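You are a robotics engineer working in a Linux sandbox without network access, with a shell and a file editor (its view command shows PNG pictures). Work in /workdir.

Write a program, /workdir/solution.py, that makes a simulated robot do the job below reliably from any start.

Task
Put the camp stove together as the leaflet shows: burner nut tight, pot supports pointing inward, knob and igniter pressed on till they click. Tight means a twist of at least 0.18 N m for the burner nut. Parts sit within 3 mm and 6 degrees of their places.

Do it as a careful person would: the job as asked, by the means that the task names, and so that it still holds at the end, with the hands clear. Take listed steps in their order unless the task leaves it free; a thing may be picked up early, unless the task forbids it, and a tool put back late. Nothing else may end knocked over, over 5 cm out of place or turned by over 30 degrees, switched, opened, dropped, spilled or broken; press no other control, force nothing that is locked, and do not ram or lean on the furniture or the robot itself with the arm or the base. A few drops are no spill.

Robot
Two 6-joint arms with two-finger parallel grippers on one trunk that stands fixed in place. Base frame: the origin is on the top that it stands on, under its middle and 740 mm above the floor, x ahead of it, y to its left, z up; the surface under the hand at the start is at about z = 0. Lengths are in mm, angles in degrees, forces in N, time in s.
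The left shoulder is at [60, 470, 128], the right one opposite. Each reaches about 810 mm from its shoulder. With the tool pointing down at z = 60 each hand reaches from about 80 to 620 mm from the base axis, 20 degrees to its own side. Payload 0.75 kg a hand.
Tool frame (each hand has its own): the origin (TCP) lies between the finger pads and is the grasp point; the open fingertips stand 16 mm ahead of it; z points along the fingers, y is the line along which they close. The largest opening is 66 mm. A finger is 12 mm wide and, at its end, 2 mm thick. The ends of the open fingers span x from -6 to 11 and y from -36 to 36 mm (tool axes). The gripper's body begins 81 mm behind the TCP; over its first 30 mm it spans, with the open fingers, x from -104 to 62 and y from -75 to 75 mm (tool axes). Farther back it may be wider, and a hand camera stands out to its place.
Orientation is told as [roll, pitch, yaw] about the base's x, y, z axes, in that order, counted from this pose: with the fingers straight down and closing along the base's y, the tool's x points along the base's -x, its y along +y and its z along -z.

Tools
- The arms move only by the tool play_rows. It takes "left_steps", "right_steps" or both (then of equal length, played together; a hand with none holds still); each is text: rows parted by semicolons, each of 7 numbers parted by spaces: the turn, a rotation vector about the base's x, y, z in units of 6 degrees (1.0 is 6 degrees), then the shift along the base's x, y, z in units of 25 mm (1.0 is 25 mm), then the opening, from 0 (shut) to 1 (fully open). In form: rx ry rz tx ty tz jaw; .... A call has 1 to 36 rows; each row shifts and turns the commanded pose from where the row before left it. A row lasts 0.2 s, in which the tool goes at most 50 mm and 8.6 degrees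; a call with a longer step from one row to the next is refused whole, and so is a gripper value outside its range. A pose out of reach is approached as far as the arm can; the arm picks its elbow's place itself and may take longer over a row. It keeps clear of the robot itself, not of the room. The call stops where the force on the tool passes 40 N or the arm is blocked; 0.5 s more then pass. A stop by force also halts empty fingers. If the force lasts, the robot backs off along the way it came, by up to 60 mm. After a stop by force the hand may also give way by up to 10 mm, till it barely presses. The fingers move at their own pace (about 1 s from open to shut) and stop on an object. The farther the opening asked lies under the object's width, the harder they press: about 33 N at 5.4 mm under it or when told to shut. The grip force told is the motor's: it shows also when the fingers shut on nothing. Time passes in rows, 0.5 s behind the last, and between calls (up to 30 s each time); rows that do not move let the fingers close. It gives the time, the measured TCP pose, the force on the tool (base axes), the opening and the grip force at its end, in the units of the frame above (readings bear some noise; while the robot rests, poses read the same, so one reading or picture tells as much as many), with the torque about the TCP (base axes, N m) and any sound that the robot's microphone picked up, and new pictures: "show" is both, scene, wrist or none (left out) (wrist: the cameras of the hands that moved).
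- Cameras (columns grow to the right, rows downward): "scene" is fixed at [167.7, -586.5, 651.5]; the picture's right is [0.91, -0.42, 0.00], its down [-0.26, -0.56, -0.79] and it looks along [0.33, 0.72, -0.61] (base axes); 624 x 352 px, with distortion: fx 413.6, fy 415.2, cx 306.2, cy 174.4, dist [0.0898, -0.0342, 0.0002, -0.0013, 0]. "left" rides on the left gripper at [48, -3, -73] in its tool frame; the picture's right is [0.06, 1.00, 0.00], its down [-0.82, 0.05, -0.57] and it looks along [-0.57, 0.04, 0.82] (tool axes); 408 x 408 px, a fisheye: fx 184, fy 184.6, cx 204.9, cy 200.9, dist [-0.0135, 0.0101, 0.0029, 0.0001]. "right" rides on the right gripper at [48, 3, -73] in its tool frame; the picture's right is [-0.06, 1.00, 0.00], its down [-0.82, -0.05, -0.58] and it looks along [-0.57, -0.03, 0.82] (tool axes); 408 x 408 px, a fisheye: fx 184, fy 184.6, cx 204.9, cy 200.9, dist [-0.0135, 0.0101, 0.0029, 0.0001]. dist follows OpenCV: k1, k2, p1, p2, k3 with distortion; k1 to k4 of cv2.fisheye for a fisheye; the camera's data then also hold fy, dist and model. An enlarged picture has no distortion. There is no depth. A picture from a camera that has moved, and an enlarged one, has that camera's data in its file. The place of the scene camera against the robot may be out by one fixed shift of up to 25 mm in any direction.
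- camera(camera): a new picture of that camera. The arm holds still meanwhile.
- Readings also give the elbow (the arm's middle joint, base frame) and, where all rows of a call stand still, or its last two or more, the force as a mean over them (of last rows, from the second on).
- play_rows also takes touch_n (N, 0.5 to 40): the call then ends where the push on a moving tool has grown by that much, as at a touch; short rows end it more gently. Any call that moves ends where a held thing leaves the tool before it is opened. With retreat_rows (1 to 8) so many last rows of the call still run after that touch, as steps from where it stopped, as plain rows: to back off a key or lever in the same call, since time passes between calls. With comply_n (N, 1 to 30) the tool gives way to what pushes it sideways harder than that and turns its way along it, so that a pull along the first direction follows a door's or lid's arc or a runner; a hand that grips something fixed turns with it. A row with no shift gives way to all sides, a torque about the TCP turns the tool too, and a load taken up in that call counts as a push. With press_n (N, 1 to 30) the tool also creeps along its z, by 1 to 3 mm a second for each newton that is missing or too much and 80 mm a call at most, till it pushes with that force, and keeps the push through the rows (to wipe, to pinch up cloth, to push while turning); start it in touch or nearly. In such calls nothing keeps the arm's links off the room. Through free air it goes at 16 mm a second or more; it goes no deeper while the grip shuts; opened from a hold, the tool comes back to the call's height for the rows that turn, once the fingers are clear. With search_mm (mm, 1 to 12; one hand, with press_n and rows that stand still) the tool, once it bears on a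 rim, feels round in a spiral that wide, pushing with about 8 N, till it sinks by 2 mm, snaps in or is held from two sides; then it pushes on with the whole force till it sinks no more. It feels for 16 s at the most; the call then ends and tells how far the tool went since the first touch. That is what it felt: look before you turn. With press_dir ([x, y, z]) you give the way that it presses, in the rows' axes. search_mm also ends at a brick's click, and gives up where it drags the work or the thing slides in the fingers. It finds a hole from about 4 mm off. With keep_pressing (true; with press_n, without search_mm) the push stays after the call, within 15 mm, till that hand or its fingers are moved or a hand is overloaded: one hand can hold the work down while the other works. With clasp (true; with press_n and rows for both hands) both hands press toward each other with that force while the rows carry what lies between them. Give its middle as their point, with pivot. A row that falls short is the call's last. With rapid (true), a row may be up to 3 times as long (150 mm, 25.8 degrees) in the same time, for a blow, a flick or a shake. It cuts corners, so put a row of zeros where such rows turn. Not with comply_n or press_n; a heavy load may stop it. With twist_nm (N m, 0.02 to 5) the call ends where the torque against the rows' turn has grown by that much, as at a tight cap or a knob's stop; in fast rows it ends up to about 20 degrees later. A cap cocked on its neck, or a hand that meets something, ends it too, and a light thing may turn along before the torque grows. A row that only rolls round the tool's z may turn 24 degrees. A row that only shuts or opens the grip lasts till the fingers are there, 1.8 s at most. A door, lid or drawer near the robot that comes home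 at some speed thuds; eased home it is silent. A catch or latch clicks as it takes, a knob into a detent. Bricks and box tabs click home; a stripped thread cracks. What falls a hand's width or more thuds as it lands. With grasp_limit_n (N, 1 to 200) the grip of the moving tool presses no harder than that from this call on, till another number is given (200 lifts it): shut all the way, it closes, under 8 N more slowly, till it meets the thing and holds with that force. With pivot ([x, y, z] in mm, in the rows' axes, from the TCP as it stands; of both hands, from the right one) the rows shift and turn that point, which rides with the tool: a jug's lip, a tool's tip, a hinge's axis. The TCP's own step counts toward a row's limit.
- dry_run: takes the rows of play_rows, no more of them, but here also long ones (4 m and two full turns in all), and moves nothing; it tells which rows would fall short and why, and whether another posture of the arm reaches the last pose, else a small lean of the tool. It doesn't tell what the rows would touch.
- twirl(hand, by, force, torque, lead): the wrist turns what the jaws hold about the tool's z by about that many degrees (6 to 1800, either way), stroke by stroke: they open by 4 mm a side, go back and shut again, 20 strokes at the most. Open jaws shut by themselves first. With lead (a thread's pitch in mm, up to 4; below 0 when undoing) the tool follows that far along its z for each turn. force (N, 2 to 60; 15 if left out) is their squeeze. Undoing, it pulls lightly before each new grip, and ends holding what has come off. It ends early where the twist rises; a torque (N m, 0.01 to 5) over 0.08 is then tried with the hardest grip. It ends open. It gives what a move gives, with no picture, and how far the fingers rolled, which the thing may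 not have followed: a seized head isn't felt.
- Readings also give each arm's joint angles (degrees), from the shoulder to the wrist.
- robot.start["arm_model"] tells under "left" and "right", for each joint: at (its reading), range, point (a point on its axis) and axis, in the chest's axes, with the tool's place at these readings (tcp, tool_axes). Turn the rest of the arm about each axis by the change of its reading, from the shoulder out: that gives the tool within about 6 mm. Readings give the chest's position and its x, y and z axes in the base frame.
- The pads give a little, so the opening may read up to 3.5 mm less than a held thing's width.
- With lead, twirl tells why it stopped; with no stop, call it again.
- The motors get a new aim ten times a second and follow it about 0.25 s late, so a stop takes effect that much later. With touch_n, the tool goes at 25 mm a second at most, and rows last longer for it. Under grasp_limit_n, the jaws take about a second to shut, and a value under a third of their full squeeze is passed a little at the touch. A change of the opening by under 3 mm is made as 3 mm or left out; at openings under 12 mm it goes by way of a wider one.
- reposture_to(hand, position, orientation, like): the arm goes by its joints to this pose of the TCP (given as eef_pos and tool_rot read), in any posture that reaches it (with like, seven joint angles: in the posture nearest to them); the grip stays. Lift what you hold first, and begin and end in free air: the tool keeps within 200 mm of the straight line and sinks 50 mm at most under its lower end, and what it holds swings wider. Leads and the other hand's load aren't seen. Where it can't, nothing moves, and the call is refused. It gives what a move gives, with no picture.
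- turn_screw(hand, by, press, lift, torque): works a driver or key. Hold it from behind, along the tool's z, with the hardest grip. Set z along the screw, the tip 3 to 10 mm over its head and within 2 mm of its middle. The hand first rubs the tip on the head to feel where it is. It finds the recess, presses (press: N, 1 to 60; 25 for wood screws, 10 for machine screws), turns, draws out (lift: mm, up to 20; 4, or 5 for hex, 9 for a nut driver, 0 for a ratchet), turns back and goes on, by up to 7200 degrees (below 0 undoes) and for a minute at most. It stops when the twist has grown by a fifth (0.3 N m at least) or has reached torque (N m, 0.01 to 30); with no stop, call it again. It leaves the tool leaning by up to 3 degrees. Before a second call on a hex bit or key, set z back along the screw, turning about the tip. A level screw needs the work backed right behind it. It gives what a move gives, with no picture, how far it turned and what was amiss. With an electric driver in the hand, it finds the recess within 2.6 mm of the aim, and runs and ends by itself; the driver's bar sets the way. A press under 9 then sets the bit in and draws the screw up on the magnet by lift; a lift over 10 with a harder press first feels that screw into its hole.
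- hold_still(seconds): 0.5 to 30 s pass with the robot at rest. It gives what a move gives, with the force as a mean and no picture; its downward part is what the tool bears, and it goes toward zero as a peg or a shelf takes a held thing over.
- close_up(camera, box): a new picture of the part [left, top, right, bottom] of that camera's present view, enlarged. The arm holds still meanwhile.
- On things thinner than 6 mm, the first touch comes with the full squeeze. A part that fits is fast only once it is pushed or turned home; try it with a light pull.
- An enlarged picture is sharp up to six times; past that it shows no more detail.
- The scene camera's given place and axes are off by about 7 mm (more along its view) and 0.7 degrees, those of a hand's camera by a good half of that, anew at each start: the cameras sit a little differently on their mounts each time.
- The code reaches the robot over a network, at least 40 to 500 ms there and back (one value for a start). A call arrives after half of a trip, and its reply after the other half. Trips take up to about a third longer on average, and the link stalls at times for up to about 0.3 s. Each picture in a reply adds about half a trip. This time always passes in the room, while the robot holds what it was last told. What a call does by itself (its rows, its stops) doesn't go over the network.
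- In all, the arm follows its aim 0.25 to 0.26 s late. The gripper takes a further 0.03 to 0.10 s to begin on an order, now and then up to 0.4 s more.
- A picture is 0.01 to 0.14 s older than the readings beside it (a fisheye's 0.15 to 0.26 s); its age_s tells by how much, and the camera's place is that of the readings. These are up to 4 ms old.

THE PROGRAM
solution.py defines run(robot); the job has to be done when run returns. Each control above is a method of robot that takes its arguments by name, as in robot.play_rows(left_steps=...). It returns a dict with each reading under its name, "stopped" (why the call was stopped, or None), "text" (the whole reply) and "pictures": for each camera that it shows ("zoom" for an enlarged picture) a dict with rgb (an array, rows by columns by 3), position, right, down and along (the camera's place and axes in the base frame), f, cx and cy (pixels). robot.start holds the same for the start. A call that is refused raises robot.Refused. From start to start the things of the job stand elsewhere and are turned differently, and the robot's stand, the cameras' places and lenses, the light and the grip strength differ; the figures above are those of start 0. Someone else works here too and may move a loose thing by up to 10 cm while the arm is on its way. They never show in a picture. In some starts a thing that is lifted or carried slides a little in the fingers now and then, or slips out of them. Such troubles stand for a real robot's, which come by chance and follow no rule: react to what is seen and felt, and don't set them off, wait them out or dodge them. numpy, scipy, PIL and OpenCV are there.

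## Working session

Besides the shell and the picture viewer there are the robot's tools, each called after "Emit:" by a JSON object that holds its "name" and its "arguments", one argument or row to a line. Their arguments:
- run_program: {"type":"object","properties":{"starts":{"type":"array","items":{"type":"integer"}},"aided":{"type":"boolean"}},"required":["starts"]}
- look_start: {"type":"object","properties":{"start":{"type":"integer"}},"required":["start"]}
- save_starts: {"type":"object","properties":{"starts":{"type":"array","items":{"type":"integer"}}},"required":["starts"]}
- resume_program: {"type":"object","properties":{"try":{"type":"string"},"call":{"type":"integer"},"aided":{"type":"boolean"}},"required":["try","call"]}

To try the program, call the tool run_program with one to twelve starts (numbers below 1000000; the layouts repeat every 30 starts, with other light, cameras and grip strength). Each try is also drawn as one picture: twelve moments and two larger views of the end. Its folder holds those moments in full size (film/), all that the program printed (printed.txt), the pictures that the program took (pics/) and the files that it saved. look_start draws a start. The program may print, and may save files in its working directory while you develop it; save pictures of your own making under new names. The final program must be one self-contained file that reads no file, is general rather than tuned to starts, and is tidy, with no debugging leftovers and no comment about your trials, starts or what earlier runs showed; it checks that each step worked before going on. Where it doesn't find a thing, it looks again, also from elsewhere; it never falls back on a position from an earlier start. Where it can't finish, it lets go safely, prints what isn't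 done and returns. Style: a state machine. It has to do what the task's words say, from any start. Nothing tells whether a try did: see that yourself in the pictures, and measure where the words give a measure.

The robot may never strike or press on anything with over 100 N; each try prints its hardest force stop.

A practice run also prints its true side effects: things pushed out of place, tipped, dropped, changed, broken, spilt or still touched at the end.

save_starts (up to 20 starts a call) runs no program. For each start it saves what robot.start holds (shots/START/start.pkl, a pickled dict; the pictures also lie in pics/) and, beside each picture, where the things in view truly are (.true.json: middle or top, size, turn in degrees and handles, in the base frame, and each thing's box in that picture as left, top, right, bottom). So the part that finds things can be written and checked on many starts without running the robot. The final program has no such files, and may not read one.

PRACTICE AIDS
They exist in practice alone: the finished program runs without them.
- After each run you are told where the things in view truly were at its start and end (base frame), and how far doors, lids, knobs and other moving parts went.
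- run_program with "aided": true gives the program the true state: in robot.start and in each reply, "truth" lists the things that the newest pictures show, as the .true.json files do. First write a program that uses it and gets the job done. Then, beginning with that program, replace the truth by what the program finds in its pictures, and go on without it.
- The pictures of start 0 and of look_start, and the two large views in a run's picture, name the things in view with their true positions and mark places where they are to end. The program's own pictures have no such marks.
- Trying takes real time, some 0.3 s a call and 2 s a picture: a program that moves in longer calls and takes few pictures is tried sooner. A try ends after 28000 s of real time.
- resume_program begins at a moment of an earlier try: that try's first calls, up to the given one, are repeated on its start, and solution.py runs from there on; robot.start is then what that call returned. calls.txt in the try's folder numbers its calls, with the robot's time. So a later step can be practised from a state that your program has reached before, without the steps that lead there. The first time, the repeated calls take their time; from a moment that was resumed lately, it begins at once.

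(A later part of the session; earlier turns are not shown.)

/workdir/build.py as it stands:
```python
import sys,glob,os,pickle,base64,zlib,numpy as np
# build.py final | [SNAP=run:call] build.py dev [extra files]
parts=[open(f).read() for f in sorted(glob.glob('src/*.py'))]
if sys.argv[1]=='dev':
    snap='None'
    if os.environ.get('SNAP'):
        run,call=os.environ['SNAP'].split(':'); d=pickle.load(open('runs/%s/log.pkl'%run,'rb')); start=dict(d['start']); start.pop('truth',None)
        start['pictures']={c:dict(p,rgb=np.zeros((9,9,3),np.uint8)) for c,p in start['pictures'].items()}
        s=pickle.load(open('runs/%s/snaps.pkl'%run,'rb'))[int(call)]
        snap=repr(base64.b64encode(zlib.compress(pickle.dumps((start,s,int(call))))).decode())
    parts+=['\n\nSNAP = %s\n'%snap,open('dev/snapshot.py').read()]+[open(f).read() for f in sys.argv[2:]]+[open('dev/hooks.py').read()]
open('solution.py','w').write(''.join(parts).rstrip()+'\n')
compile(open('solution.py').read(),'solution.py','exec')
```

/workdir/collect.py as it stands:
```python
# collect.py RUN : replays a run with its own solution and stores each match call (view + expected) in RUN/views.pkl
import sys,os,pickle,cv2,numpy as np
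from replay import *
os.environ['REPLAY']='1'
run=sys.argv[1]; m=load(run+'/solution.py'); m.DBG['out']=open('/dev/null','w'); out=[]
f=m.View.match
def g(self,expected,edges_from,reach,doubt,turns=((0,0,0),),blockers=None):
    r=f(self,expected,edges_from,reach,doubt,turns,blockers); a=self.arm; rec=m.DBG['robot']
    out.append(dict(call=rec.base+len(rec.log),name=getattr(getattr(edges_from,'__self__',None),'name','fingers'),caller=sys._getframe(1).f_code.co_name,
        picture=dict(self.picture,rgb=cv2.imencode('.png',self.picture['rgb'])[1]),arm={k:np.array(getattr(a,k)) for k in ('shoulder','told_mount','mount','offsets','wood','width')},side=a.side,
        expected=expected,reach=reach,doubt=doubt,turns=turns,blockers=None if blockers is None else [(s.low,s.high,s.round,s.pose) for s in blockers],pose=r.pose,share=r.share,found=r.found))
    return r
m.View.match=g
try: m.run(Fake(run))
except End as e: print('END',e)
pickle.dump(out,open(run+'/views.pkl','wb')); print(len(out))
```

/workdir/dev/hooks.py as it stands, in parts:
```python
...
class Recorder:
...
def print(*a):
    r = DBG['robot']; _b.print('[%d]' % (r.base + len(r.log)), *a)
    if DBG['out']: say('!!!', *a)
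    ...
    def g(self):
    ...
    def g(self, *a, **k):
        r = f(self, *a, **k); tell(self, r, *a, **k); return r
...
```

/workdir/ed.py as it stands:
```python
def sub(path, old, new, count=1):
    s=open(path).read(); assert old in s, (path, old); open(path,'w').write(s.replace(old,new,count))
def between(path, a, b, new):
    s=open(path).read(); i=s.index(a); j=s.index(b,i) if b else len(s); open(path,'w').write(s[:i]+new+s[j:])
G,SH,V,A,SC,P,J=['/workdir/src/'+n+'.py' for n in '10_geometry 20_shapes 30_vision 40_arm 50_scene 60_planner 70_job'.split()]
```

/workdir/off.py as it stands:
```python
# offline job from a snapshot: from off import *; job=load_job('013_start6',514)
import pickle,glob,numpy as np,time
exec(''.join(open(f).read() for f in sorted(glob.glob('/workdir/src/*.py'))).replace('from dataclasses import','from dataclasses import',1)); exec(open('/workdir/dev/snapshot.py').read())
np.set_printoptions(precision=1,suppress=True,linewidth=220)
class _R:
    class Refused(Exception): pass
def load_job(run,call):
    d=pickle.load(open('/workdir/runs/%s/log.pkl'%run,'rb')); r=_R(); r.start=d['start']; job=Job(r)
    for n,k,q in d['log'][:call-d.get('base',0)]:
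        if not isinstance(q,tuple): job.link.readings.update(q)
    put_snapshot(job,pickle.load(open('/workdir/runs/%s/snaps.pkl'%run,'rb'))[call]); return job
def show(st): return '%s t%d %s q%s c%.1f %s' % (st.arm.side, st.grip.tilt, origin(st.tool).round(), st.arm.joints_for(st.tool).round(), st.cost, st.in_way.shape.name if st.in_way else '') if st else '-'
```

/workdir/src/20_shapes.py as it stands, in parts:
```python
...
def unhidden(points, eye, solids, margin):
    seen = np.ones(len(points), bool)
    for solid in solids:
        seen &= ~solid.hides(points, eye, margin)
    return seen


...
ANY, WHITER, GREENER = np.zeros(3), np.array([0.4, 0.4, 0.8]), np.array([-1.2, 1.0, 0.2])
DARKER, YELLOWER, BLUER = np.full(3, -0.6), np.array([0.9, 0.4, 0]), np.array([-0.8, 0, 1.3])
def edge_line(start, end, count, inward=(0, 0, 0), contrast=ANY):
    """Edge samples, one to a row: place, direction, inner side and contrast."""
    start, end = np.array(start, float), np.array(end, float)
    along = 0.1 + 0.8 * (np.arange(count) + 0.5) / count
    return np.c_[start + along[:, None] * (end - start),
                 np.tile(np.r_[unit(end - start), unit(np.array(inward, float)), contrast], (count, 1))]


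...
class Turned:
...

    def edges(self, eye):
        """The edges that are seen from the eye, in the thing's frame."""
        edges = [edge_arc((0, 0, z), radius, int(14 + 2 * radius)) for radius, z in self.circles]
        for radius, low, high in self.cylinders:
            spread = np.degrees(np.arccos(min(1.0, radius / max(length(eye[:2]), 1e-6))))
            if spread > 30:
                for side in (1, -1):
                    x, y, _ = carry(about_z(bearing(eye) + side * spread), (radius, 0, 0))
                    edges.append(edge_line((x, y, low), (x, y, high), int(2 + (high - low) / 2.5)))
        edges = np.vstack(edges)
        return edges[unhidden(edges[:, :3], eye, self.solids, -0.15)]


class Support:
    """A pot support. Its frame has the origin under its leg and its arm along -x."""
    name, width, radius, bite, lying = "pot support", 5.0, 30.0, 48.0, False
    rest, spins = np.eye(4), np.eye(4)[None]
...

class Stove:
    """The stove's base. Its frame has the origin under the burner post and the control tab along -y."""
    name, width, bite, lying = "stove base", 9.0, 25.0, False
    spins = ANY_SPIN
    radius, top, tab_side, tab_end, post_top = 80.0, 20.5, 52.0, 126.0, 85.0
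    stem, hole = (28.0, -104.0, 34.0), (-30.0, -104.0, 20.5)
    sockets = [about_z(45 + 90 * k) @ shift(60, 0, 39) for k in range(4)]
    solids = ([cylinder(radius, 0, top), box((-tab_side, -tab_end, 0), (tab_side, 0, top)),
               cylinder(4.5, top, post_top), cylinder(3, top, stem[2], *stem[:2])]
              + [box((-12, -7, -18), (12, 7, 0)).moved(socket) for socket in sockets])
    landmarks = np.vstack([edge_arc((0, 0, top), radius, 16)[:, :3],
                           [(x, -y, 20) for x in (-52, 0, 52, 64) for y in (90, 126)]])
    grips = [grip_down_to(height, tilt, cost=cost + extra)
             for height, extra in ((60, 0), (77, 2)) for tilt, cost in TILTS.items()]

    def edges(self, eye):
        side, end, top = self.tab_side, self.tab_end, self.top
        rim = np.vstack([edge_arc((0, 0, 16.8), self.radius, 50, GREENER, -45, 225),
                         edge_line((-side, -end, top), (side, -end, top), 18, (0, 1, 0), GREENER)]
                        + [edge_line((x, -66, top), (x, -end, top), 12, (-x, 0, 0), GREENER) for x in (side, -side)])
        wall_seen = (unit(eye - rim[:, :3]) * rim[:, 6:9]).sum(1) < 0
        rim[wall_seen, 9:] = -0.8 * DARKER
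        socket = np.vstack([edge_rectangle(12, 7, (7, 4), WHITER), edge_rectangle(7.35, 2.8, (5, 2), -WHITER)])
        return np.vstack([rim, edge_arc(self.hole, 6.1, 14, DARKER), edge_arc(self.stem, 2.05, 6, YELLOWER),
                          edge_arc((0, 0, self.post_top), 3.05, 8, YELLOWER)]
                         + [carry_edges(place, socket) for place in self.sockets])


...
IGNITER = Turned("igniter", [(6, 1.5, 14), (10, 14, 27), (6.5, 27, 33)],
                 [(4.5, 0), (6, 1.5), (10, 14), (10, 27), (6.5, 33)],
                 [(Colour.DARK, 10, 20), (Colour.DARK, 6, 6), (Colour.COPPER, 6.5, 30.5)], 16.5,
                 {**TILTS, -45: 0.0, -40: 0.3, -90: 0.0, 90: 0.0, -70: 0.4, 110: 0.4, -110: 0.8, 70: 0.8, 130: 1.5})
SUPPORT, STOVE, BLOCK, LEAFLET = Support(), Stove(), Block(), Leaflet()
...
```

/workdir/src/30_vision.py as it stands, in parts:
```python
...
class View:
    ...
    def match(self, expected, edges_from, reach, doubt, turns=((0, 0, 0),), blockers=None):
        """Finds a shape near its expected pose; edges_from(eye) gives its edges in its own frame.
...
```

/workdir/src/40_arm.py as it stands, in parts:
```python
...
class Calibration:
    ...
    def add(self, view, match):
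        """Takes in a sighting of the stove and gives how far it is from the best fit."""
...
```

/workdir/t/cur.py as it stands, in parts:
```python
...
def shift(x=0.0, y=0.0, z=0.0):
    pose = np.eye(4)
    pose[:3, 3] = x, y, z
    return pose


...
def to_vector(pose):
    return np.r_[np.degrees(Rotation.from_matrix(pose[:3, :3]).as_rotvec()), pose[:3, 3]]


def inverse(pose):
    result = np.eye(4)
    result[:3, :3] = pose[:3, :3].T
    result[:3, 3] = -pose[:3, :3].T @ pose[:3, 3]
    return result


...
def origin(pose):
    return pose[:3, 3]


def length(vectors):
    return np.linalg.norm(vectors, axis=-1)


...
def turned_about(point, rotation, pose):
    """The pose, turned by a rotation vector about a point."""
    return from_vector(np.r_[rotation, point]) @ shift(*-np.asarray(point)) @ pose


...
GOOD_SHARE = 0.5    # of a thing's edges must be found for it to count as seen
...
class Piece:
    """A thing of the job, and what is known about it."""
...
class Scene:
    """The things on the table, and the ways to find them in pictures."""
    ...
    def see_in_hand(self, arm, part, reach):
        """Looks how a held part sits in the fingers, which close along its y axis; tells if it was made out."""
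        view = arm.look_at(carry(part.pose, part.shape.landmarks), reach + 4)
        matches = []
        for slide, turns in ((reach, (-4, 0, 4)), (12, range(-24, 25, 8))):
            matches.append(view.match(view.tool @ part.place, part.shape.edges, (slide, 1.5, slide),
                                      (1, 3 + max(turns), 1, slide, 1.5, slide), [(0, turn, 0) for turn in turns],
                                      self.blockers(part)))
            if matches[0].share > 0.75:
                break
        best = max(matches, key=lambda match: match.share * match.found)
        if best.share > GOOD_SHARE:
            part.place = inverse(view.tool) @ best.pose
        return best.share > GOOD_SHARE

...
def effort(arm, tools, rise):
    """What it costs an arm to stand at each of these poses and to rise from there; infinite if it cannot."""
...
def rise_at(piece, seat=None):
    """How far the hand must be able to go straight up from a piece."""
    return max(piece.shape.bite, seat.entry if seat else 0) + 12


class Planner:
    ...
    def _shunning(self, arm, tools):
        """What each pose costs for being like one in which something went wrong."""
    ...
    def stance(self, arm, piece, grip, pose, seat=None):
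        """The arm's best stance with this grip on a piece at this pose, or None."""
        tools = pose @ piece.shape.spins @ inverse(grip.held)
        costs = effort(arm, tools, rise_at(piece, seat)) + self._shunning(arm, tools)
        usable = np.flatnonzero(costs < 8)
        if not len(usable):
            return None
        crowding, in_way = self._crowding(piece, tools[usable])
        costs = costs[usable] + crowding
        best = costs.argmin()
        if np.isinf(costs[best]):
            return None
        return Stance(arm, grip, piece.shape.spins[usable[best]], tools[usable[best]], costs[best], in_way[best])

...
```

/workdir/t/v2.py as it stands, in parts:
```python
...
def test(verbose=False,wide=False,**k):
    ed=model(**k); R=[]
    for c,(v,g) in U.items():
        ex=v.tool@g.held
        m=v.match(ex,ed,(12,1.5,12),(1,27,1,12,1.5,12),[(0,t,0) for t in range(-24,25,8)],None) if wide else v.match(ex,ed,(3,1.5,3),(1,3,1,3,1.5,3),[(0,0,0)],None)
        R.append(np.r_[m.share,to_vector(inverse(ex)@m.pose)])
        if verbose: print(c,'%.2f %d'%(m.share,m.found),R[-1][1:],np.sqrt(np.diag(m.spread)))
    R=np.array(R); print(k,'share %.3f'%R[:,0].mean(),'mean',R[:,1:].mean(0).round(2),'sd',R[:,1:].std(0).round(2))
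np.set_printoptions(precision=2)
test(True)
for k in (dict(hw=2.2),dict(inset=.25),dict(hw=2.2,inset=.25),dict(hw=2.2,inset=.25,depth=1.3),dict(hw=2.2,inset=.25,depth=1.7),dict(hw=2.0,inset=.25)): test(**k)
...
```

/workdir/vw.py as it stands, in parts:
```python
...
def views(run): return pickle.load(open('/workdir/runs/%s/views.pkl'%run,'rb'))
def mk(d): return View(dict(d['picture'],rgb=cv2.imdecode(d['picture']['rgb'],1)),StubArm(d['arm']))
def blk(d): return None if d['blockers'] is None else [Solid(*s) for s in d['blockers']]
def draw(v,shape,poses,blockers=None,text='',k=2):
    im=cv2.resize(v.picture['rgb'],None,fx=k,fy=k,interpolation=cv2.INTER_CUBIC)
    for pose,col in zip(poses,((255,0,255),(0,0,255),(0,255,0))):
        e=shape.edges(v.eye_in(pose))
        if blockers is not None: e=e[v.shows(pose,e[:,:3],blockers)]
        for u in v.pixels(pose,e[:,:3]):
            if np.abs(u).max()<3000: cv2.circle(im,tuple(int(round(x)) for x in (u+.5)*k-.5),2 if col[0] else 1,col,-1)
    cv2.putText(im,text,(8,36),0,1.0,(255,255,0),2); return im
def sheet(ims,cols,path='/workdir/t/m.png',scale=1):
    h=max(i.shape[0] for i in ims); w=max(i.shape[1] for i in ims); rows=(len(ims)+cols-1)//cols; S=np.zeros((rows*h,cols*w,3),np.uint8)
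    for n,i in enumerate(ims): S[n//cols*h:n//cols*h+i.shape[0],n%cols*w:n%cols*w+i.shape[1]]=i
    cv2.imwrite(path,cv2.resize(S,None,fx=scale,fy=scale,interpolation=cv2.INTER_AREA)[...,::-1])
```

```bash
cd /workdir && python3 - <<'EOF'
s=open('t/v2.py').read()
s=s[:s.index('test(True)')]+'''
for k in (dict(hw=2.4,inset=0,depth=1.3),dict(hw=2.4,inset=.15,depth=1.3),dict(hw=2.4,inset=0,depth=1.15),dict(hw=2.4,inset=.15,depth=1.15),dict(hw=2.4,inset=.15,depth=1.0),dict(hw=2.3,inset=.15,depth=1.2),dict(hw=2.5,inset=.15,depth=1.2),dict(hw=2.4,inset=.3,depth=1.2)): test(**k)
test(True,hw=2.4,inset=.15,depth=1.2)
'''
exec(s)
EOF
```

```text
{'hw': 2.4, 'inset': 0, 'depth': 1.3} share 0.813 mean [ 0.03 -0.28 -0.06  0.5  -0.23  0.4 ] sd [0.08 0.35 0.23 0.96 0.08 0.53]
{'hw': 2.4, 'inset': 0.15, 'depth': 1.3} share 0.822 mean [ 0.03 -0.23 -0.03  0.57 -0.24  0.52] sd [0.1  0.34 0.23 0.91 0.09 0.56]
{'hw': 2.4, 'inset': 0, 'depth': 1.15} share 0.834 mean [ 0.04 -0.26 -0.07  0.49 -0.23  0.34] sd [0.08 0.33 0.22 0.96 0.08 0.53]
{'hw': 2.4, 'inset': 0.15, 'depth': 1.15} share 0.849 mean [ 0.03 -0.19 -0.06  0.51 -0.23  0.47] sd [0.09 0.35 0.21 0.96 0.08 0.51]
{'hw': 2.4, 'inset': 0.15, 'depth': 1.0} share 0.820 mean [ 0.03 -0.18 -0.06  0.5  -0.23  0.4 ] sd [0.09 0.34 0.21 0.96 0.08 0.5 ]
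{'hw': 2.3, 'inset': 0.15, 'depth': 1.2} share 0.850 mean [ 0.03 -0.21 -0.15  0.59 -0.22  0.53] sd [0.09 0.31 0.28 0.8  0.07 0.51]
{'hw': 2.5, 'inset': 0.15, 'depth': 1.2} share 0.837 mean [ 0.02 -0.2  -0.07  0.52 -0.24  0.46] sd [0.12 0.35 0.13 0.96 0.1  0.54]
{'hw': 2.4, 'inset': 0.3, 'depth': 1.2} share 0.842 mean [ 0.01 -0.18 -0.07  0.58 -0.25  0.53] sd [0.09 0.36 0.21 0.91 0.08 0.64]
357 0.89 107 [-0.01  0.24 -0.22  0.05 -0.18  0.93] [0.1  0.08 0.21 0.13 0.1  0.09]
360 0.87 105 [ 0.06  0.19 -0.45  0.15 -0.2   0.97] [0.08 0.07 0.19 0.12 0.08 0.08]
363 0.83 100 [-0.07  0.25  0.23  0.13 -0.3   1.01] [0.08 0.07 0.2  0.12 0.08 0.09]
371 0.78 94 [-0.24 -0.17 -0.05  0.26 -0.47  1.01] [0.11 0.07 0.2  0.12 0.12 0.08]
387 0.87 105 [ 0.11  0.03 -0.05 -0.29 -0.17  1.14] [0.09 0.07 0.21 0.13 0.09 0.09]
390 0.86 104 [ 0.03  0.04  0.04 -0.29 -0.21  1.15] [0.09 0.07 0.23 0.12 0.09 0.08]
393 0.83 101 [ 0.04  0.16  0.3  -0.42 -0.26  1.14] [0.1  0.07 0.2  0.13 0.09 0.09]
405 0.84 101 [ 0.27  0.63 -0.05 -2.35 -0.09  0.26] [0.09 0.08 0.17 0.16 0.09 0.1 ]
420 0.90 108 [-0.04 -0.43 -0.47  1.51 -0.23  0.7 ] [0.09 0.07 0.18 0.12 0.09 0.08]
423 0.88 106 [ 0.17 -0.52 -0.    1.56 -0.16  0.68] [0.09 0.07 0.19 0.12 0.09 0.08]
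426 0.92 110 [-0.01 -0.5   0.19  1.49 -0.3   0.62] [0.08 0.07 0.17 0.12 0.08 0.08]
438 0.90 109 [-0.05 -0.63  0.08  1.61 -0.3   0.76] [0.09 0.07 0.17 0.12 0.1  0.08]
450 0.91 109 [ 0.   -0.57  0.04  1.56 -0.28  0.73] [0.09 0.07 0.19 0.12 0.09 0.08]
462 0.89 107 [ 0.16 -0.59  0.16  1.5  -0.21  0.76] [0.09 0.07 0.18 0.12 0.09 0.08]
467 0.85 102 [-0.02 -0.71  0.12  1.6  -0.43  0.75] [0.1  0.07 0.19 0.12 0.11 0.08]
485 0.86 102 [ 0.01 -0.36 -0.08  0.7  -0.2  -0.22] [0.08 0.07 0.15 0.1  0.09 0.09]
489 0.83 99 [ 0.18 -0.29 -0.17  0.6  -0.12 -0.24] [0.08 0.06 0.15 0.09 0.08 0.08]
494 0.86 102 [ 0.   -0.31 -0.03  0.61 -0.24 -0.28] [0.08 0.07 0.15 0.09 0.08 0.09]
497 0.70 83 [ 0.01 -0.24 -0.4   0.57 -0.18 -0.15] [0.07 0.07 0.15 0.08 0.08 0.12]
502 0.77 91 [-0.01 -0.26 -0.06  0.6  -0.25 -0.18] [0.08 0.07 0.14 0.09 0.08 0.1 ]
507 0.77 91 [ 0.01 -0.28 -0.02  0.63 -0.23 -0.16] [0.08 0.07 0.14 0.09 0.08 0.1 ]
512 0.77 91 [-0.01 -0.3  -0.05  0.65 -0.24 -0.18] [0.08 0.07 0.14 0.09 0.08 0.1 ]
{'hw': 2.4, 'inset': 0.15, 'depth': 1.2} share 0.844 mean [ 0.03 -0.21 -0.04  0.57 -0.24  0.51] sd [0.1  0.34 0.2  0.91 0.09 0.52]
```

```bash
cd /workdir && cat > t/p4.py <<'EOF'
from ed import *
between(SH, '''    def edges(self, eye):
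        ridge''', '''class Stove:''', '''    def edges(self, eye):
        ridge = [(9.85, 73.9)] + [(10 - 4 * k, 74 - 1.2 * (k % 2)) for k in range(1, 10)] + [(-29.85, 73.9)]
        # From afar its top mirrors the bright ceiling; in the hand, whatever is near.
        contrast, across, along = (BLUER, 2, 3) if length(eye - (0, 0, 74)) > 85 else (ANY, 5, 1)
        edges = [edge_line((x, -2, z), (x, 2, z), across) for x, z in ridge[1:-1]]
        edges += [edge_line((x, -2.2, z), (x, 2.2, z), 8, (-x, 0, 0), contrast) for x, z in (ridge[0], ridge[-1])]
        edges.append(edge_line((7, -2.2, 0), (7, 2.2, 0), 8))
        for y in (2.45, -2.45):
            edges += [edge_line((a[0], y, a[1]), (b[0], y, b[1]), along, (0, -y, 0), contrast)
                      for a, b in pairwise(ridge)]
            edges += [edge_line((7, y, 0), (7, y, 50), 16), edge_line((10, y, 66), (10, y, 74), 2)]
        edges = np.vstack(edges)
        return edges[unhidden(edges[:, :3], eye, self.solids, -0.3)]


''')
between(SC, '''        matches = []
        for slide''', '''        if best.share > GOOD_SHARE:''', '''        expected = view.tool @ part.place
        blockers = None if part.shape is SUPPORT else self.blockers(part)   # its narrow face shows between the pads
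        best = view.match(expected, part.shape.edges, (reach, 1.5, reach), (1, 4, 1, reach, 1.5, reach), blockers=blockers)
        if best.share < 0.72:
            for turn in range(-18, 19, 6):
                slid = view.match(expected, part.shape.edges, (12, 1.5, 12), (1, 20, 1, 12, 1.5, 12), [(0, turn, 0)], blockers)
                if slid.share > best.share + 0.06 and slid.found > best.found:
                    best = slid
''')
sub(P, '''        costs = effort(arm, tools, rise_at(piece, seat)) + self._shunning(arm, tools)
        usable = np.flatnonzero(costs < 8)''', '''        costs = effort(arm, tools, rise_at(piece, seat))
        usable = np.flatnonzero(costs < 8)''')
sub(P, '''        costs = costs[usable] + crowding
''', '''        costs = costs[usable] + crowding + self._shunning(arm, tools[usable])
''')
EOF
python3 - < t/p4.py; cat > t/v3.py <<'EOF'
from vw import *
np.set_printoptions(precision=2)
A=views('015_start2')
for d in A:
    if d['name']=='pot support' and d['caller']!='see_in_hand':
        v=mk(d); m=v.match(d['expected'],SUPPORT.edges,d['reach'],d['doubt'],d['turns'],blk(d)); print(d['call'],'%.2f -> %.2f'%(d['share'],m.share),origin(d['pose']),origin(m.pose))
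U={}
for d in A:
    if d['caller']=='see_in_hand' and d['call']<=502: U.setdefault(d['call'],d)
rng=np.random.default_rng(0); sc=Scene()
for c,d in U.items():
    v=mk(d); g=SUPPORT.grips[0 if c<480 else 2]
    class Arm_:
        pose=v.tool
        def look_at(s,*a): return v
    p=Piece(SUPPORT,carrier=Arm_(),place=g.held); assert sc.see_in_hand(Arm_(),p,4); true=p.place; out=[]; t0=time.time()
    for k in range(3):
        p.place=true@turned_about((0,0,31),(0,rng.uniform(-12,12),0),shift(rng.uniform(-3,3),0,rng.uniform(-7,7)))
        ok=sc.see_in_hand(Arm_(),p,3); e=to_vector(inverse(true)@p.place); out.append((int(ok),round(float(np.abs(e).max()),1)))
    print(c,to_vector(inverse(g.held)@true),out,'%.1fs'%((time.time()-t0)/3))
EOF
python3 - < t/v3.py
```

```text
349 0.85 -> 0.89 [ 232.97 -280.61    5.33] [ 232.97 -281.2     6.49]
351 0.80 -> 0.85 [ 232.92 -280.82    5.3 ] [ 232.97 -281.39    6.24]
377 0.77 -> 0.85 [142.83 -34.84  24.16] [141.31 -35.99  25.69]
379 0.85 -> 0.88 [ 297.74 -277.4     4.84] [ 297.75 -277.98    6.11]
381 0.83 -> 0.87 [ 298.18 -277.6     5.18] [ 298.23 -278.14    6.05]
411 0.68 -> 0.72 [220.09  -3.26  22.91] [220.86  -3.69  24.26]
413 0.68 -> 0.72 [ 293.32 -188.93    4.71] [ 293.28 -188.54    6.01]
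415 0.80 -> 0.85 [ 293.2  -189.25    4.71] [ 293.12 -188.88    5.55]
473 0.89 -> 0.91 [111.43  43.36  23.48] [110.44  43.75  24.78]
475 0.77 -> 0.80 [ 227.4  -193.15    4.59] [ 227.34 -192.73    6.02]
477 0.76 -> 0.81 [ 227.57 -192.25    5.18] [ 227.88 -192.11    6.1 ]
357 [ 0.16  0.24 -0.25  0.08 -0.09  0.95] [(1, 4.4), (1, 0.0), (1, 0.0)] 1.0s
360 [ 0.03  0.18 -0.32  0.21 -0.23  1.  ] [(1, 1.5), (1, 0.0), (1, 1.5)] 1.6s
363 [-0.06  0.27  0.16  0.15 -0.29  1.03] [(1, 0.0), (1, 0.0), (1, 0.0)] 1.5s
371 [-0.18  0.26 -0.03 -0.78 -0.41  0.53] [(1, 1.0), (1, 1.0), (1, 1.0)] 1.5s
387 [ 0.11  0.04 -0.17 -0.29 -0.17  1.14] [(1, 1.0), (1, 0.0), (1, 0.0)] 0.2s
390 [ 0.07  0.03 -0.18 -0.26 -0.17  1.16] [(1, 0.1), (1, 0.0), (1, 0.0)] 1.5s
393 [-0.05  0.16 -0.13 -0.38 -0.24  1.17] [(1, 0.0), (1, 0.0), (1, 0.0)] 1.3s
405 [ 0.3   0.62 -0.19 -2.34 -0.05  0.26] [(1, 0.0), (1, 0.0), (1, 0.0)] 1.0s
420 [-0.1  -0.43 -0.07  1.52 -0.3   0.72] [(1, 0.1), (1, 0.2), (1, 0.3)] 1.1s
423 [-0.12 -0.52  0.27  1.59 -0.34  0.72] [(1, 0.1), (1, 3.1), (1, 3.1)] 0.7s
426 [-0.06 -0.51  0.15  1.5  -0.31  0.63] [(1, 1.6), (1, 1.6), (1, 1.6)] 1.6s
438 [-0.14 -0.64  0.15  1.62 -0.39  0.76] [(1, 4.4), (1, 4.4), (1, 0.0)] 0.7s
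450 [-0.03 -0.59  0.03  1.58 -0.31  0.75] [(1, 0.0), (1, 0.0), (1, 0.0)] 1.6s
462 [ 0.04 -0.58  0.09  1.52 -0.29  0.79] [(1, 0.1), (1, 1.0), (1, 0.0)] 1.1s
467 [-0.06 -0.71  0.13  1.61 -0.44  0.76] [(1, 0.0), (1, 0.0), (1, 0.0)] 1.5s
485 [ 0.01 -0.37 -0.09  0.71 -0.22 -0.22] [(1, 0.0), (1, 0.0), (1, 0.0)] 1.0s
489 [ 0.19 -0.3  -0.22  0.62 -0.09 -0.21] [(1, 0.0), (1, 0.0), (1, 0.0)] 1.8s
494 [ 0.11 -0.32 -0.16  0.64 -0.17 -0.25] [(1, 0.0), (1, 0.1), (1, 0.1)] 1.1s
497 [ 0.08 -0.24 -0.23  0.58 -0.13 -0.13] [(1, 0.1), (1, 0.2), (1, 0.4)] 2.2s
502 [ 0.04 -0.27 -0.08  0.62 -0.24 -0.17] [(1, 0.2), (1, 0.2), (1, 0.2)] 1.5s
```

```bash
cd /workdir && sed -i 's/if best.share < 0.72:/if best.share < 0.8:/' src/50_scene.py && SNAP=015_start2:473 python3 build.py dev
```

```text
(no output)
```

Emit:
{"name": "resume_program", "arguments": {
  "try": "015_start2",
  "call": 473,
  "aided": true
}}

```text
start 2: the program ran to its end; ended at 1491 s after 258 calls; force stops 0; side effects: none; picture: runs/016_start2/film.png
truly, at the start (base frame, mm): camp stove base middle [187.0, 17.0, 43.0], turned 15.0 degrees; brass air collar middle [365.0, 101.0, 9.0], turned -91.0 degrees; wind guard middle [369.0, -20.0, 7.0], turned 4.0 degrees; copper burner head middle [286.0, 281.0, 12.0], turned -141.0 degrees; flame disc middle [108.0, 177.0, 5.0], turned -1.0 degrees; pot support middle [227.0, -205.0, 43.0], turned 92.0 degrees; pot support middle [230.0, -273.0, 43.0], turned -88.0 degrees; pot support middle [292.0, -203.0, 43.0], turned 92.0 degrees; pot support middle [295.0, -271.0, 43.0], turned -88.0 degrees; burner nut middle [381.0, 161.0, 6.0], turned 7.0 degrees; red gas knob middle [432.0, 102.0, 10.0], turned -153.0 degrees; push igniter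 middle [525.0, -208.0, 10.0], turned -114.0 degrees; slotted wooden block middle [294.0, -237.0, 10.0], turned -88.0 degrees; leaflet middle [596.0, 72.0, 133.0], turned -85.0 degrees
truly, at the end (base frame, mm): camp stove base middle [176.0, -3.0, 43.0], turned 21.0 degrees; brass air collar middle [168.0, 18.0, 31.0], turned -109.0 degrees; wind guard middle [168.0, 18.0, 46.0], turned 39.0 degrees; copper burner head middle [168.0, 19.0, 54.0], turned -96.0 degrees; flame disc middle [168.0, 19.0, 70.0], turned 154.0 degrees; pot support middle [188.0, 63.0, 61.0], turned 67.0 degrees; pot support middle [148.0, -27.0, 61.0], turned -114.0 degrees; pot support middle [123.0, 38.0, 61.0], turned 156.0 degrees; pot support middle [214.0, -1.0, 61.0], turned -24.0 degrees; burner nut middle [168.0, 18.0, 81.0], turned -59.0 degrees; red gas knob middle [432.0, 102.0, 10.0], turned -153.0 degrees; push igniter middle [178.0, -90.0, 24.0], turned -138.0 degrees; slotted wooden block middle [293.0, -237.0, 10.0], turned -88.0 degrees
[572] check: the igniter is not where it was
[731] Not done: igniter, gas knob.
cpu 93 s, 258 calls
```

```bash
cd /workdir; cat runs/016_start2/say.txt | cut -c1-170 | sed -n 1,135p
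```

```text
[473 931s] PLAN LIFT pot support seat right t-15 [ 229. -199.   48.] q[131.  16.  43. 126.] c0.3 -> right t-15 [187.  69.  66.] q[  73.   -2.   61. -170.] c1.5
[473 931s] GRIP
[475 936s]     see pot support 0.79 87 at [ 227.5 -192.4    6.5] off [ 0.3 -0.   0.2  0.3  0.8  0.5]
[477 939s]     see pot support 0.82 88 at [ 227.7 -191.6    6.4] off [ 0.  -0.5  0.   0.8 -0.3  0.4]
[479 946s]    settle [ 0.4  0.4 -0.9]
[480 948s]    jaw 0 F [1.3 0.8 3.8] tw 0.056 w 4.0
[480 948s] LIFT
[483 953s]     see pot support 0.85 103 at [ 228.8 -190.4  120.1] off [-0.2 -0.3  0.2  1.  -0.4 -0.8]
[483 953s] APPROACH
[486 966s]     see stove base 0.90 45 at [165.5  19.9   0.3] off [ 0.   0.  -0.  -0.1  0.1  0.3]
[487 966s]     see pot support 0.88 106 at [190.4  74.1 112.1] off [ 0.1  0.  -0.  -0.   0.1  0.1]
[488 970s] ALIGN
[489 970s]     see stove base 0.94 41 at [165.6  20.3   0. ] off [0.1 0.  0.1 0.3 0.3 0. ]
[490 970s]     see pot support 0.83 100 at [187.2  74.7  49.9] off [-0.   0.   0.1 -0.1  0.  -0.1]
[490 970s] TAP
[491 973s]    settle [-0.1 -0.7 -2.3]
[492 975s]    touch [ 0.3 -0.1 -0.1  0.7 -0.1 13.6] F [-0.4  0.3  2.5] tw 0.039 w 4.0
[493 977s]    touch [ 0.3 -0.  -0.1  0.7  0.2 10.9] F [-0.1 -0.5  2.4] tw 0.026 w 4.0
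[494 979s] TAP
[494 979s]    settle [ 0.5  0.1 -0.7]
[495 981s]    touch [ 0.1 -0.2  0.1 -0.  -0.4 13.5] F [ 2.7  9.2 -0.2] tw -0.025 w 4.0
[496 983s]    touch [ 0.  -0.5  0.1  0.1 -0.4  9.9] F [ 0.3 -0.3  1.8] tw -0.015 w 4.0
[496 983s] LOWER
[497 985s]    touch [ 0.2 -0.7  0.2  0.4 -0.   3. ] F [0.9 1.5 2.4] tw -0.031 w 4.0
[498 987s]    press 3 [ 0.1 -0.7  0.2  0.2 -0.3  2. ] F [0.2 1.9 2.4] tw -0.009 w 4.0
[499 987s]     see pot support 0.78 94 at [188.7  74.8  25.9] off [ 0.1  0.4  0.2 -0.5  0.  -0. ]
[499 987s]     see pot support 0.41 51 at [190.6  79.8  25.4] off [  0.  -17.4  -0.2   4.9   0.1  -0.6]
[499 987s]     see pot support 0.39 48 at [190.1  79.1  16.1] off [  0.2 -11.7  -0.1   4.    0.4  -9.9]
[499 987s]     see pot support 0.50 62 at [188.9  75.1  29.3] off [-0.1 -5.   0.1 -0.  -0.1  3.4]
[499 987s]     see pot support 0.77 92 at [188.6  74.8  25.5] off [ 0.1  0.2  0.1 -0.5  0.  -0.5]
[499 987s]     see pot support 0.63 53 at [187.9  72.6  21.2] off [ 0.   7.1  0.1 -2.9 -0.1 -4.7]
[499 987s]     see pot support 0.61 51 at [187.9  72.5  21.2] off [ 0.   7.2  0.1 -2.9 -0.1 -4.7]
[499 987s]     see pot support 0.47 40 at [186.7  69.7  20.3] off [-0.   6.3 -0.9 -5.9 -0.2 -5.5]
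[502 996s] CHECK
[506 1015s]     see stove base 0.83 91 at [166.1  20.4   0.6] off [ 0.1 -0.  -0.   0.4 -0.   0.6]
[507 1015s]     see pot support 0.85 104 at [189.7  76.8  25.7] off [ 0.4 -1.4  0.3  1.2  0.3  1.1]
[507 1015s] PLAN LIFT igniter table right t110 [ 534. -201.   22.] q[ 83. -12.  49.  33.] c0.0 -> right t110 [335.  -3.  22.] q[ 60. -20.  80. 100.] c0.2
[507 1015s] GRIP
[510 1040s]     see igniter 0.78 110 at [ 511.  -202.5    8.2] off [-0.1  0.1  0.   1.8  1.1 -0.9]
[512 1044s]     see igniter 0.78 103 at [ 510.7 -202.3    8.4] off [-0.1  0.  -0.   1.6  0.2 -0.3]
[513 1047s]    settle [-0.4 -0.2 -0.3]
[514 1047s]       truth push igniter [526.0, -209.0, 10.0] -86.0 90
[514 1049s]    jaw 0 F [-0.3  0.4  2.5] tw 0.043 w 18.5
[514 1049s] LIFT
[515 1049s]       truth push igniter [525.0, -211.0, 27.0] -83.0 90
[516 1051s]       truth push igniter [528.0, -209.0, 132.0] -84.0 90
[517 1054s]     see igniter 0.67 64 at [ 513.5 -203.4  130.8] off [ 0.2 -0.2  0.   0.4  0.3  0.2]
[517 1054s]     see igniter 0.69 65 at [ 513.5 -203.4  130.8] off [ 0.2 -0.1 -0.   0.4  0.3  0.2]
[517 1054s]     see igniter 0.67 64 at [ 513.5 -203.4  130.8] off [ 0.2 -0.2  0.   0.4  0.3  0.2]
[517 1054s]     see igniter 0.67 64 at [ 513.5 -203.4  130.8] off [ 0.2 -0.2  0.   0.4  0.3  0.2]
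[517 1054s]     see igniter 0.67 64 at [ 513.5 -203.4  130.8] off [ 0.2 -0.2  0.   0.4  0.3  0.2]
[517 1054s]     see igniter 0.67 64 at [ 513.5 -203.4  130.8] off [ 0.2 -0.2  0.   0.4  0.3  0.2]
[517 1054s]     see igniter 0.68 64 at [ 513.5 -203.4  130.8] off [ 0.2 -0.1  0.   0.4  0.3  0.2]
[517 1054s]     see igniter 0.44 39 at [ 513.1 -203.4  132.3] off [ 0.2  8.7 -0.  -1.1  0.3 -0.2]
[517 1054s] SET_DOWN
[518 1054s]       truth push igniter [331.0, -6.0, 31.0] -132.0 88
[519 1061s]       truth push igniter [332.0, -6.0, 10.0] -119.0 90
[519 1065s]    touch [148.7 -88.3   2.3] F [-1.1 -0.9  5.9] tw 0.000 w 18.5
[520 1067s]    press 2 [149.  -88.1   2.4] F [ 0.4  2.6 11. ] tw 0.040 w 18.5
[523 1074s] PLAN LIFT igniter seat right t-45 [341.  -6.  20.] q[  54.   44.   90. -116.] c0.7 -> right t-45 [169. -93.  35.] q[130. -74.  42. -60.] c1.1
[523 1074s] GRIP
[525 1082s]     see igniter 0.70 86 at [314.8   6.5   7.5] off [ 0.4  0.4 -0.   2.5 -2.   0.1]
[527 1086s]     see igniter 0.66 68 at [315.7   6.3   8.6] off [-0.1  0.1  0.   1.4  0.3  0.9]
[532 1096s]    settle [-0.4  0.5  1.1]
[533 1097s]    jaw 0 F [-3.6 -3.1  2.9] tw -0.001 w 18.5
[533 1097s] LIFT
[534 1097s]       truth push igniter [332.0, -6.0, 29.0] -120.0 90
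[535 1100s]       truth push igniter [335.0, -4.0, 131.0] -119.0 90
[536 1103s]       truth push igniter [336.0, -3.0, 135.0] -120.0 90
[536 1103s]     see igniter 0.60 38 at [319.2   9.  133.4] off [-1.7 -0.2 -0.  -0.3 -0.2  0.3]
[536 1103s]     see igniter 0.42 30 at [316.   10.3 137.1] off [  0.2 -15.4  -0.    3.4   0.4  -3.1]
[536 1103s]     see igniter 0.43 30 at [316.8  10.  135.4] off [-0.3 -9.2 -0.   1.7  0.2 -2.3]
[536 1103s]     see igniter 0.40 26 at [322.4   6.7 137.4] off [ 0.4 -6.2 -0.   3.7  0.3  4.2]
[536 1103s]     see igniter 0.58 38 at [318.6   8.4 133.5] off [ 1.4 -0.7 -0.  -0.2  0.7  0.1]
[536 1103s]     see igniter 0.54 35 at [320.9   7.4 132.7] off [ 0.2  4.   0.  -1.   0.3  2.5]
[536 1103s]     see igniter 0.54 33 at [323.5   5.9 128.1] off [ 0.1 12.7  0.  -5.5  0.3  5.6]
[536 1103s]     see igniter 0.61 26 at [327.4   3.7 125. ] off [ 0.1 21.5 -0.  -8.6  0.3 10. ]
[536 1103s] APPROACH
[537 1103s]       truth push igniter [216.0, -129.0, 166.0] -170.0 16
[538 1113s]       truth push igniter [178.0, -92.0, 147.0] -135.0 3
[539 1116s]     see stove base 0.87 91 at [166.4  20.8   1.4] off [ 0.  -0.1 -0.2  0.5  0.3  1.4]
[540 1116s]     see igniter 0.56 35 at [177.7 -89.8 130.4] off [-0.1 -0.  -0.  -0.  -0.  -0.1]
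[540 1116s]     see igniter 0.31 22 at [175.3 -92.  123.4] off [  0.1 -15.9  -0.    3.2   0.2  -7.2]
[540 1116s]     see igniter 0.45 32 at [177.3 -90.8 125.7] off [ 1.2 -6.4 -0.   0.9  0.4 -4.8]
[540 1116s]     see igniter 0.51 35 at [178.1 -90.  125.1] off [ 0.8 -3.2  0.  -0.2  0.1 -5.4]
[540 1116s]     see igniter 0.56 35 at [177.7 -89.9 130.4] off [-0.1 -0.1  0.   0.  -0.  -0.1]
[540 1116s]     see igniter 0.54 34 at [178.3 -89.7 131.9] off [ 0.9  2.9 -0.  -0.5  0.2  1.4]
[540 1116s]     see igniter 0.46 29 at [178.6 -89.2 134.3] off [ 0.6  6.8  0.  -1.1  0.   3.8]
[540 1116s]     see igniter 0.42 21 at [190.6 -81.1 126. ] off [  0.1  22.9   0.  -15.6  -0.2  -4.4]
[541 1116s]       truth push igniter [178.0, -92.0, 48.0] -137.0 2
[541 1122s] ALIGN
[542 1122s]     see stove base 0.79 75 at [166.5  21.9   1.4] off [ 0.5 -0.6 -0.   0.5  1.   1.4]
[543 1122s]     see igniter 0.57 36 at [177.1 -88.7  31.5] off [-0.   0.  -0.   0.  -0.   0.1]
[543 1122s]     see igniter 0.31 22 at [174.5 -90.6  24.3] off [  0.  -16.   -0.    3.2   0.2  -7.1]
[543 1122s]     see igniter 0.49 34 at [176.  -89.7  29.4] off [ 1.  -6.8 -0.   1.5  0.3 -2. ]
[543 1122s]     see igniter 0.51 34 at [177.4 -88.8  26.1] off [ 0.8 -3.3  0.  -0.2  0.2 -5.3]
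[543 1122s]     see igniter 0.57 36 at [177.1 -88.7  31.5] off [ 0.  -0.  -0.   0.  -0.   0.1]
[543 1122s]     see igniter 0.58 36 at [177.1 -88.7  31.5] off [-0.   0.1  0.   0.  -0.   0.1]
[543 1122s]     see igniter 0.59 45 at [181.5 -86.2  35.9] off [ 1.6 12.2 -0.  -5.1  0.2  4.5]
[543 1122s]     see igniter 0.44 21 at [190.2 -80.3  27. ] off [  0.1  22.6  -0.  -15.5  -0.2  -4.4]
[543 1122s] TAP
[544 1122s]       truth push igniter [178.0, -90.0, 42.0] -138.0 2
[544 1126s]    settle [0.7 0.2 0.9]
[545 1126s]       truth push igniter [177.0, -90.0, 35.0] -138.0 2
[545 1128s]    touch [-0.1  0.1 -0.   0.2  0.  11.2] F [-0.1  0.9  1.8] tw -0.027 w 18.5
[546 1128s]       truth push igniter [177.0, -89.0, 30.0] -137.0 2
[546 1130s]    touch [ 0.3 -0.1  0.2  0.2 -0.2  7. ] F [ 0.4 -0.8  4.2] tw -0.058 w 18.5
[546 1130s] LOWER
[547 1130s]       truth push igniter [178.0, -89.0, 25.0] -138.0 2
[547 1131s]    touch [-0.   0.1 -0.  -0.5 -0.1  1.8] F [-0.3 -1.1  5.9] tw -0.088 w 18.5
[548 1134s]    press 3 [-0.6 -0.2 -0.6  0.1  0.   1.5] F [ 1.1 -0.2 11.4] tw 0.038 w 18.5
[549 1134s]     see igniter 0.51 32 at [176.7 -85.7   8.5] off [-0.6  0.1 -0.  -0.1 -0.3  0. ]
[549 1134s]     see igniter 0.34 20 at [170.5 -89.8  10.8] off [  0.7 -13.2   0.    7.3  -0.1   2.5]
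[549 1134s]     see igniter 0.43 28 at [174.5 -86.5   8.1] off [ 0.1 -4.4 -0.   2.2 -0.8 -0.4]
[549 1134s]     see igniter 0.39 24 at [174.9 -87.6   8.3] off [ 0.6 -4.6  0.   2.4  0.3 -0.1]
[549 1134s]     see igniter 0.50 31 at [176.6 -85.9   8.5] off [-0.4 -0.2 -0.   0.1 -0.2  0.1]
[549 1134s]     see igniter 0.65 35 at [180.9 -83.3   1.3] off [ 0.2  3.7 -0.  -4.9 -0.1 -7.1]
[549 1134s]     see igniter 0.58 45 at [181.1 -83.9  12.8] off [ 1.6 11.8  0.  -4.9  0.3  4.4]
[549 1134s]     see igniter 0.57 44 at [181.1 -83.9  12.8] off [ 1.6 11.7 -0.  -4.8  0.3  4.4]
[552 1141s] PLAN PRESS igniter seat right t0 [177. -82.  40.] q[103.   1.  61. -30.] c0.0 -> -
[552 1141s] GRIP
[554 1150s]     see stove base 0.73 99 at [166.5  18.8   1.3] off [ 0.  -0.2  0.1 -1.2 -2.9  1.3]
[555 1150s]     see igniter 0.51 42 at [176.7 -88.5   7.4] off [-2.2  1.2  0.  -0.5  0.6 -1.7]
[557 1155s]     see stove base 0.72 46 at [166.4  17.9   2.6] off [ 0.5  0.8  0.2 -0.5 -0.8  2.6]
[558 1155s]     see igniter 0.51 50 at [176.6 -87.1   9.9] off [ 2.2 -0.1  0.  -0.1  2.9  1.5]
[562 1163s]    settle [-1.  -0.1  0.8]
[563 1165s]    jaw 0 F [-0.6 -1.3  0.8] tw 0.037 w 18.5
[563 1165s] PRESS
[564 1167s]    press 8 [ -29.6 -101.8   26.5] F [ 1.3  1.8 12.8] tw -0.004 w 18.5
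[565 1170s]    press 14 [ -29.5 -102.    26.6] F [-1.  -0.1 17.6] tw -0.001 w 18.5
[566 1172s]    <play_rows> None heard: snap
[566 1172s]    press 19 [ -29.4 -101.7   25.5] F [ 1.7  6.5 21.2] tw -0.031 w 18.5
[569 1178s] CHECK
[571 1181s]     see stove base 0.72 78 at [166.1  20.2   0. ] off [ 0.1 -0.1 -0.1  0.7  2.3  0. ]
[572 1181s]     see igniter 0.49 47 at [176.7 -87.3  14.9] off [ 6.2 -0.4 -0.  -0.5  0.3  7.3]
```

View /workdir/runs/016_start2/film.png

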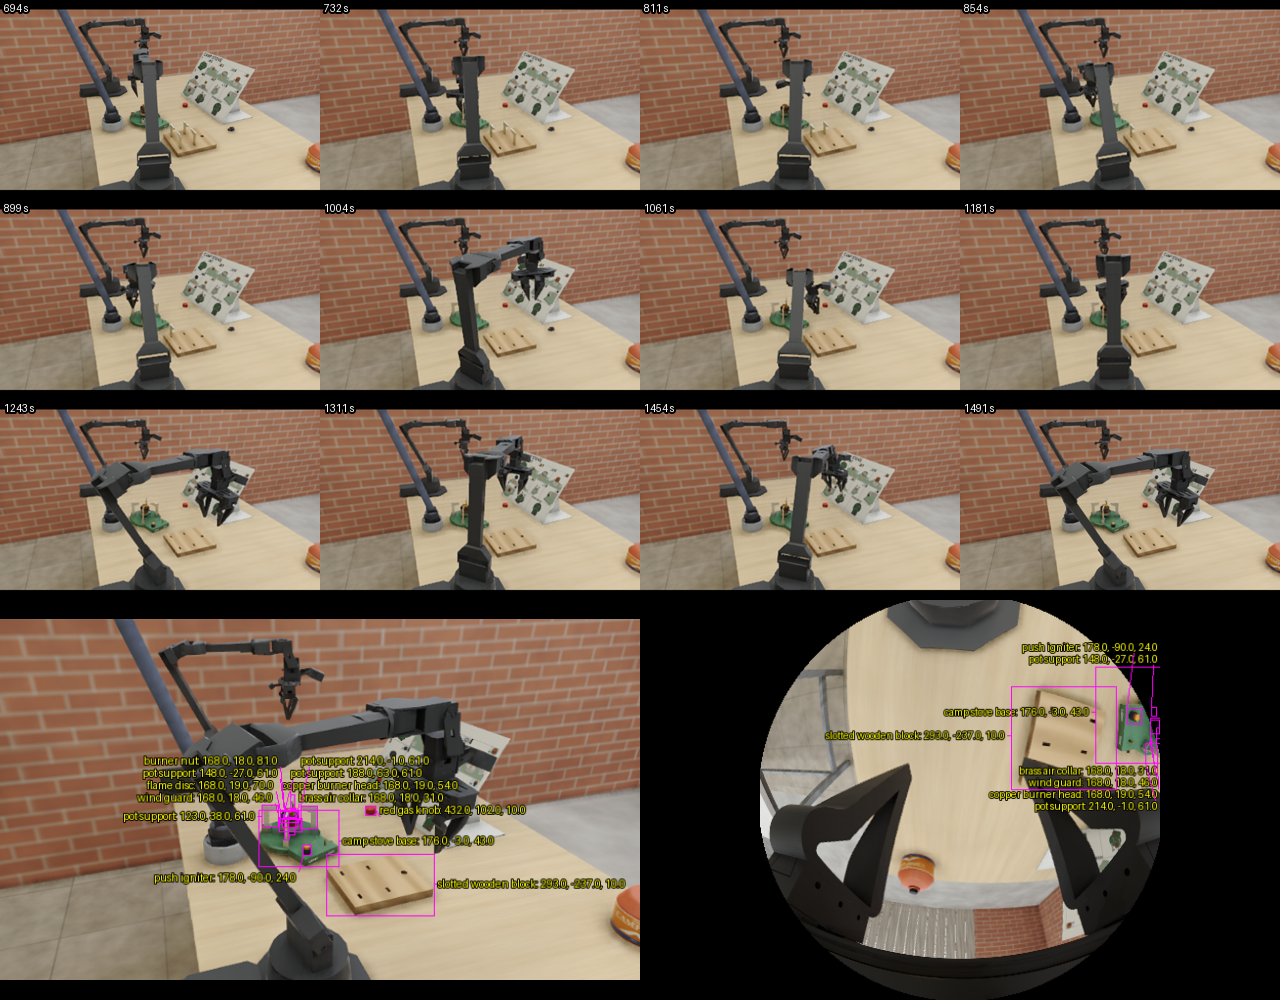

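```bash
cd /workdir && timeout 500 python3 collect.py runs/016_start2 | tail -1; cat > t/v4.py <<'EOF'
from vw import *
A=views('016_start2'); ims=[]; seen=set()
for d in A:
    if d['name']=='igniter' and d['call'] not in seen and d['call']<580:
        seen.add(d['call']); v=mk(d); ims.append(draw(v,IGNITER,[d['pose']],blk(d),'%d %.2f'%(d['call'],d['share'])))
sheet(ims,4,scale=.6)
EOF
python3 - < t/v4.py
```

```text
197
```

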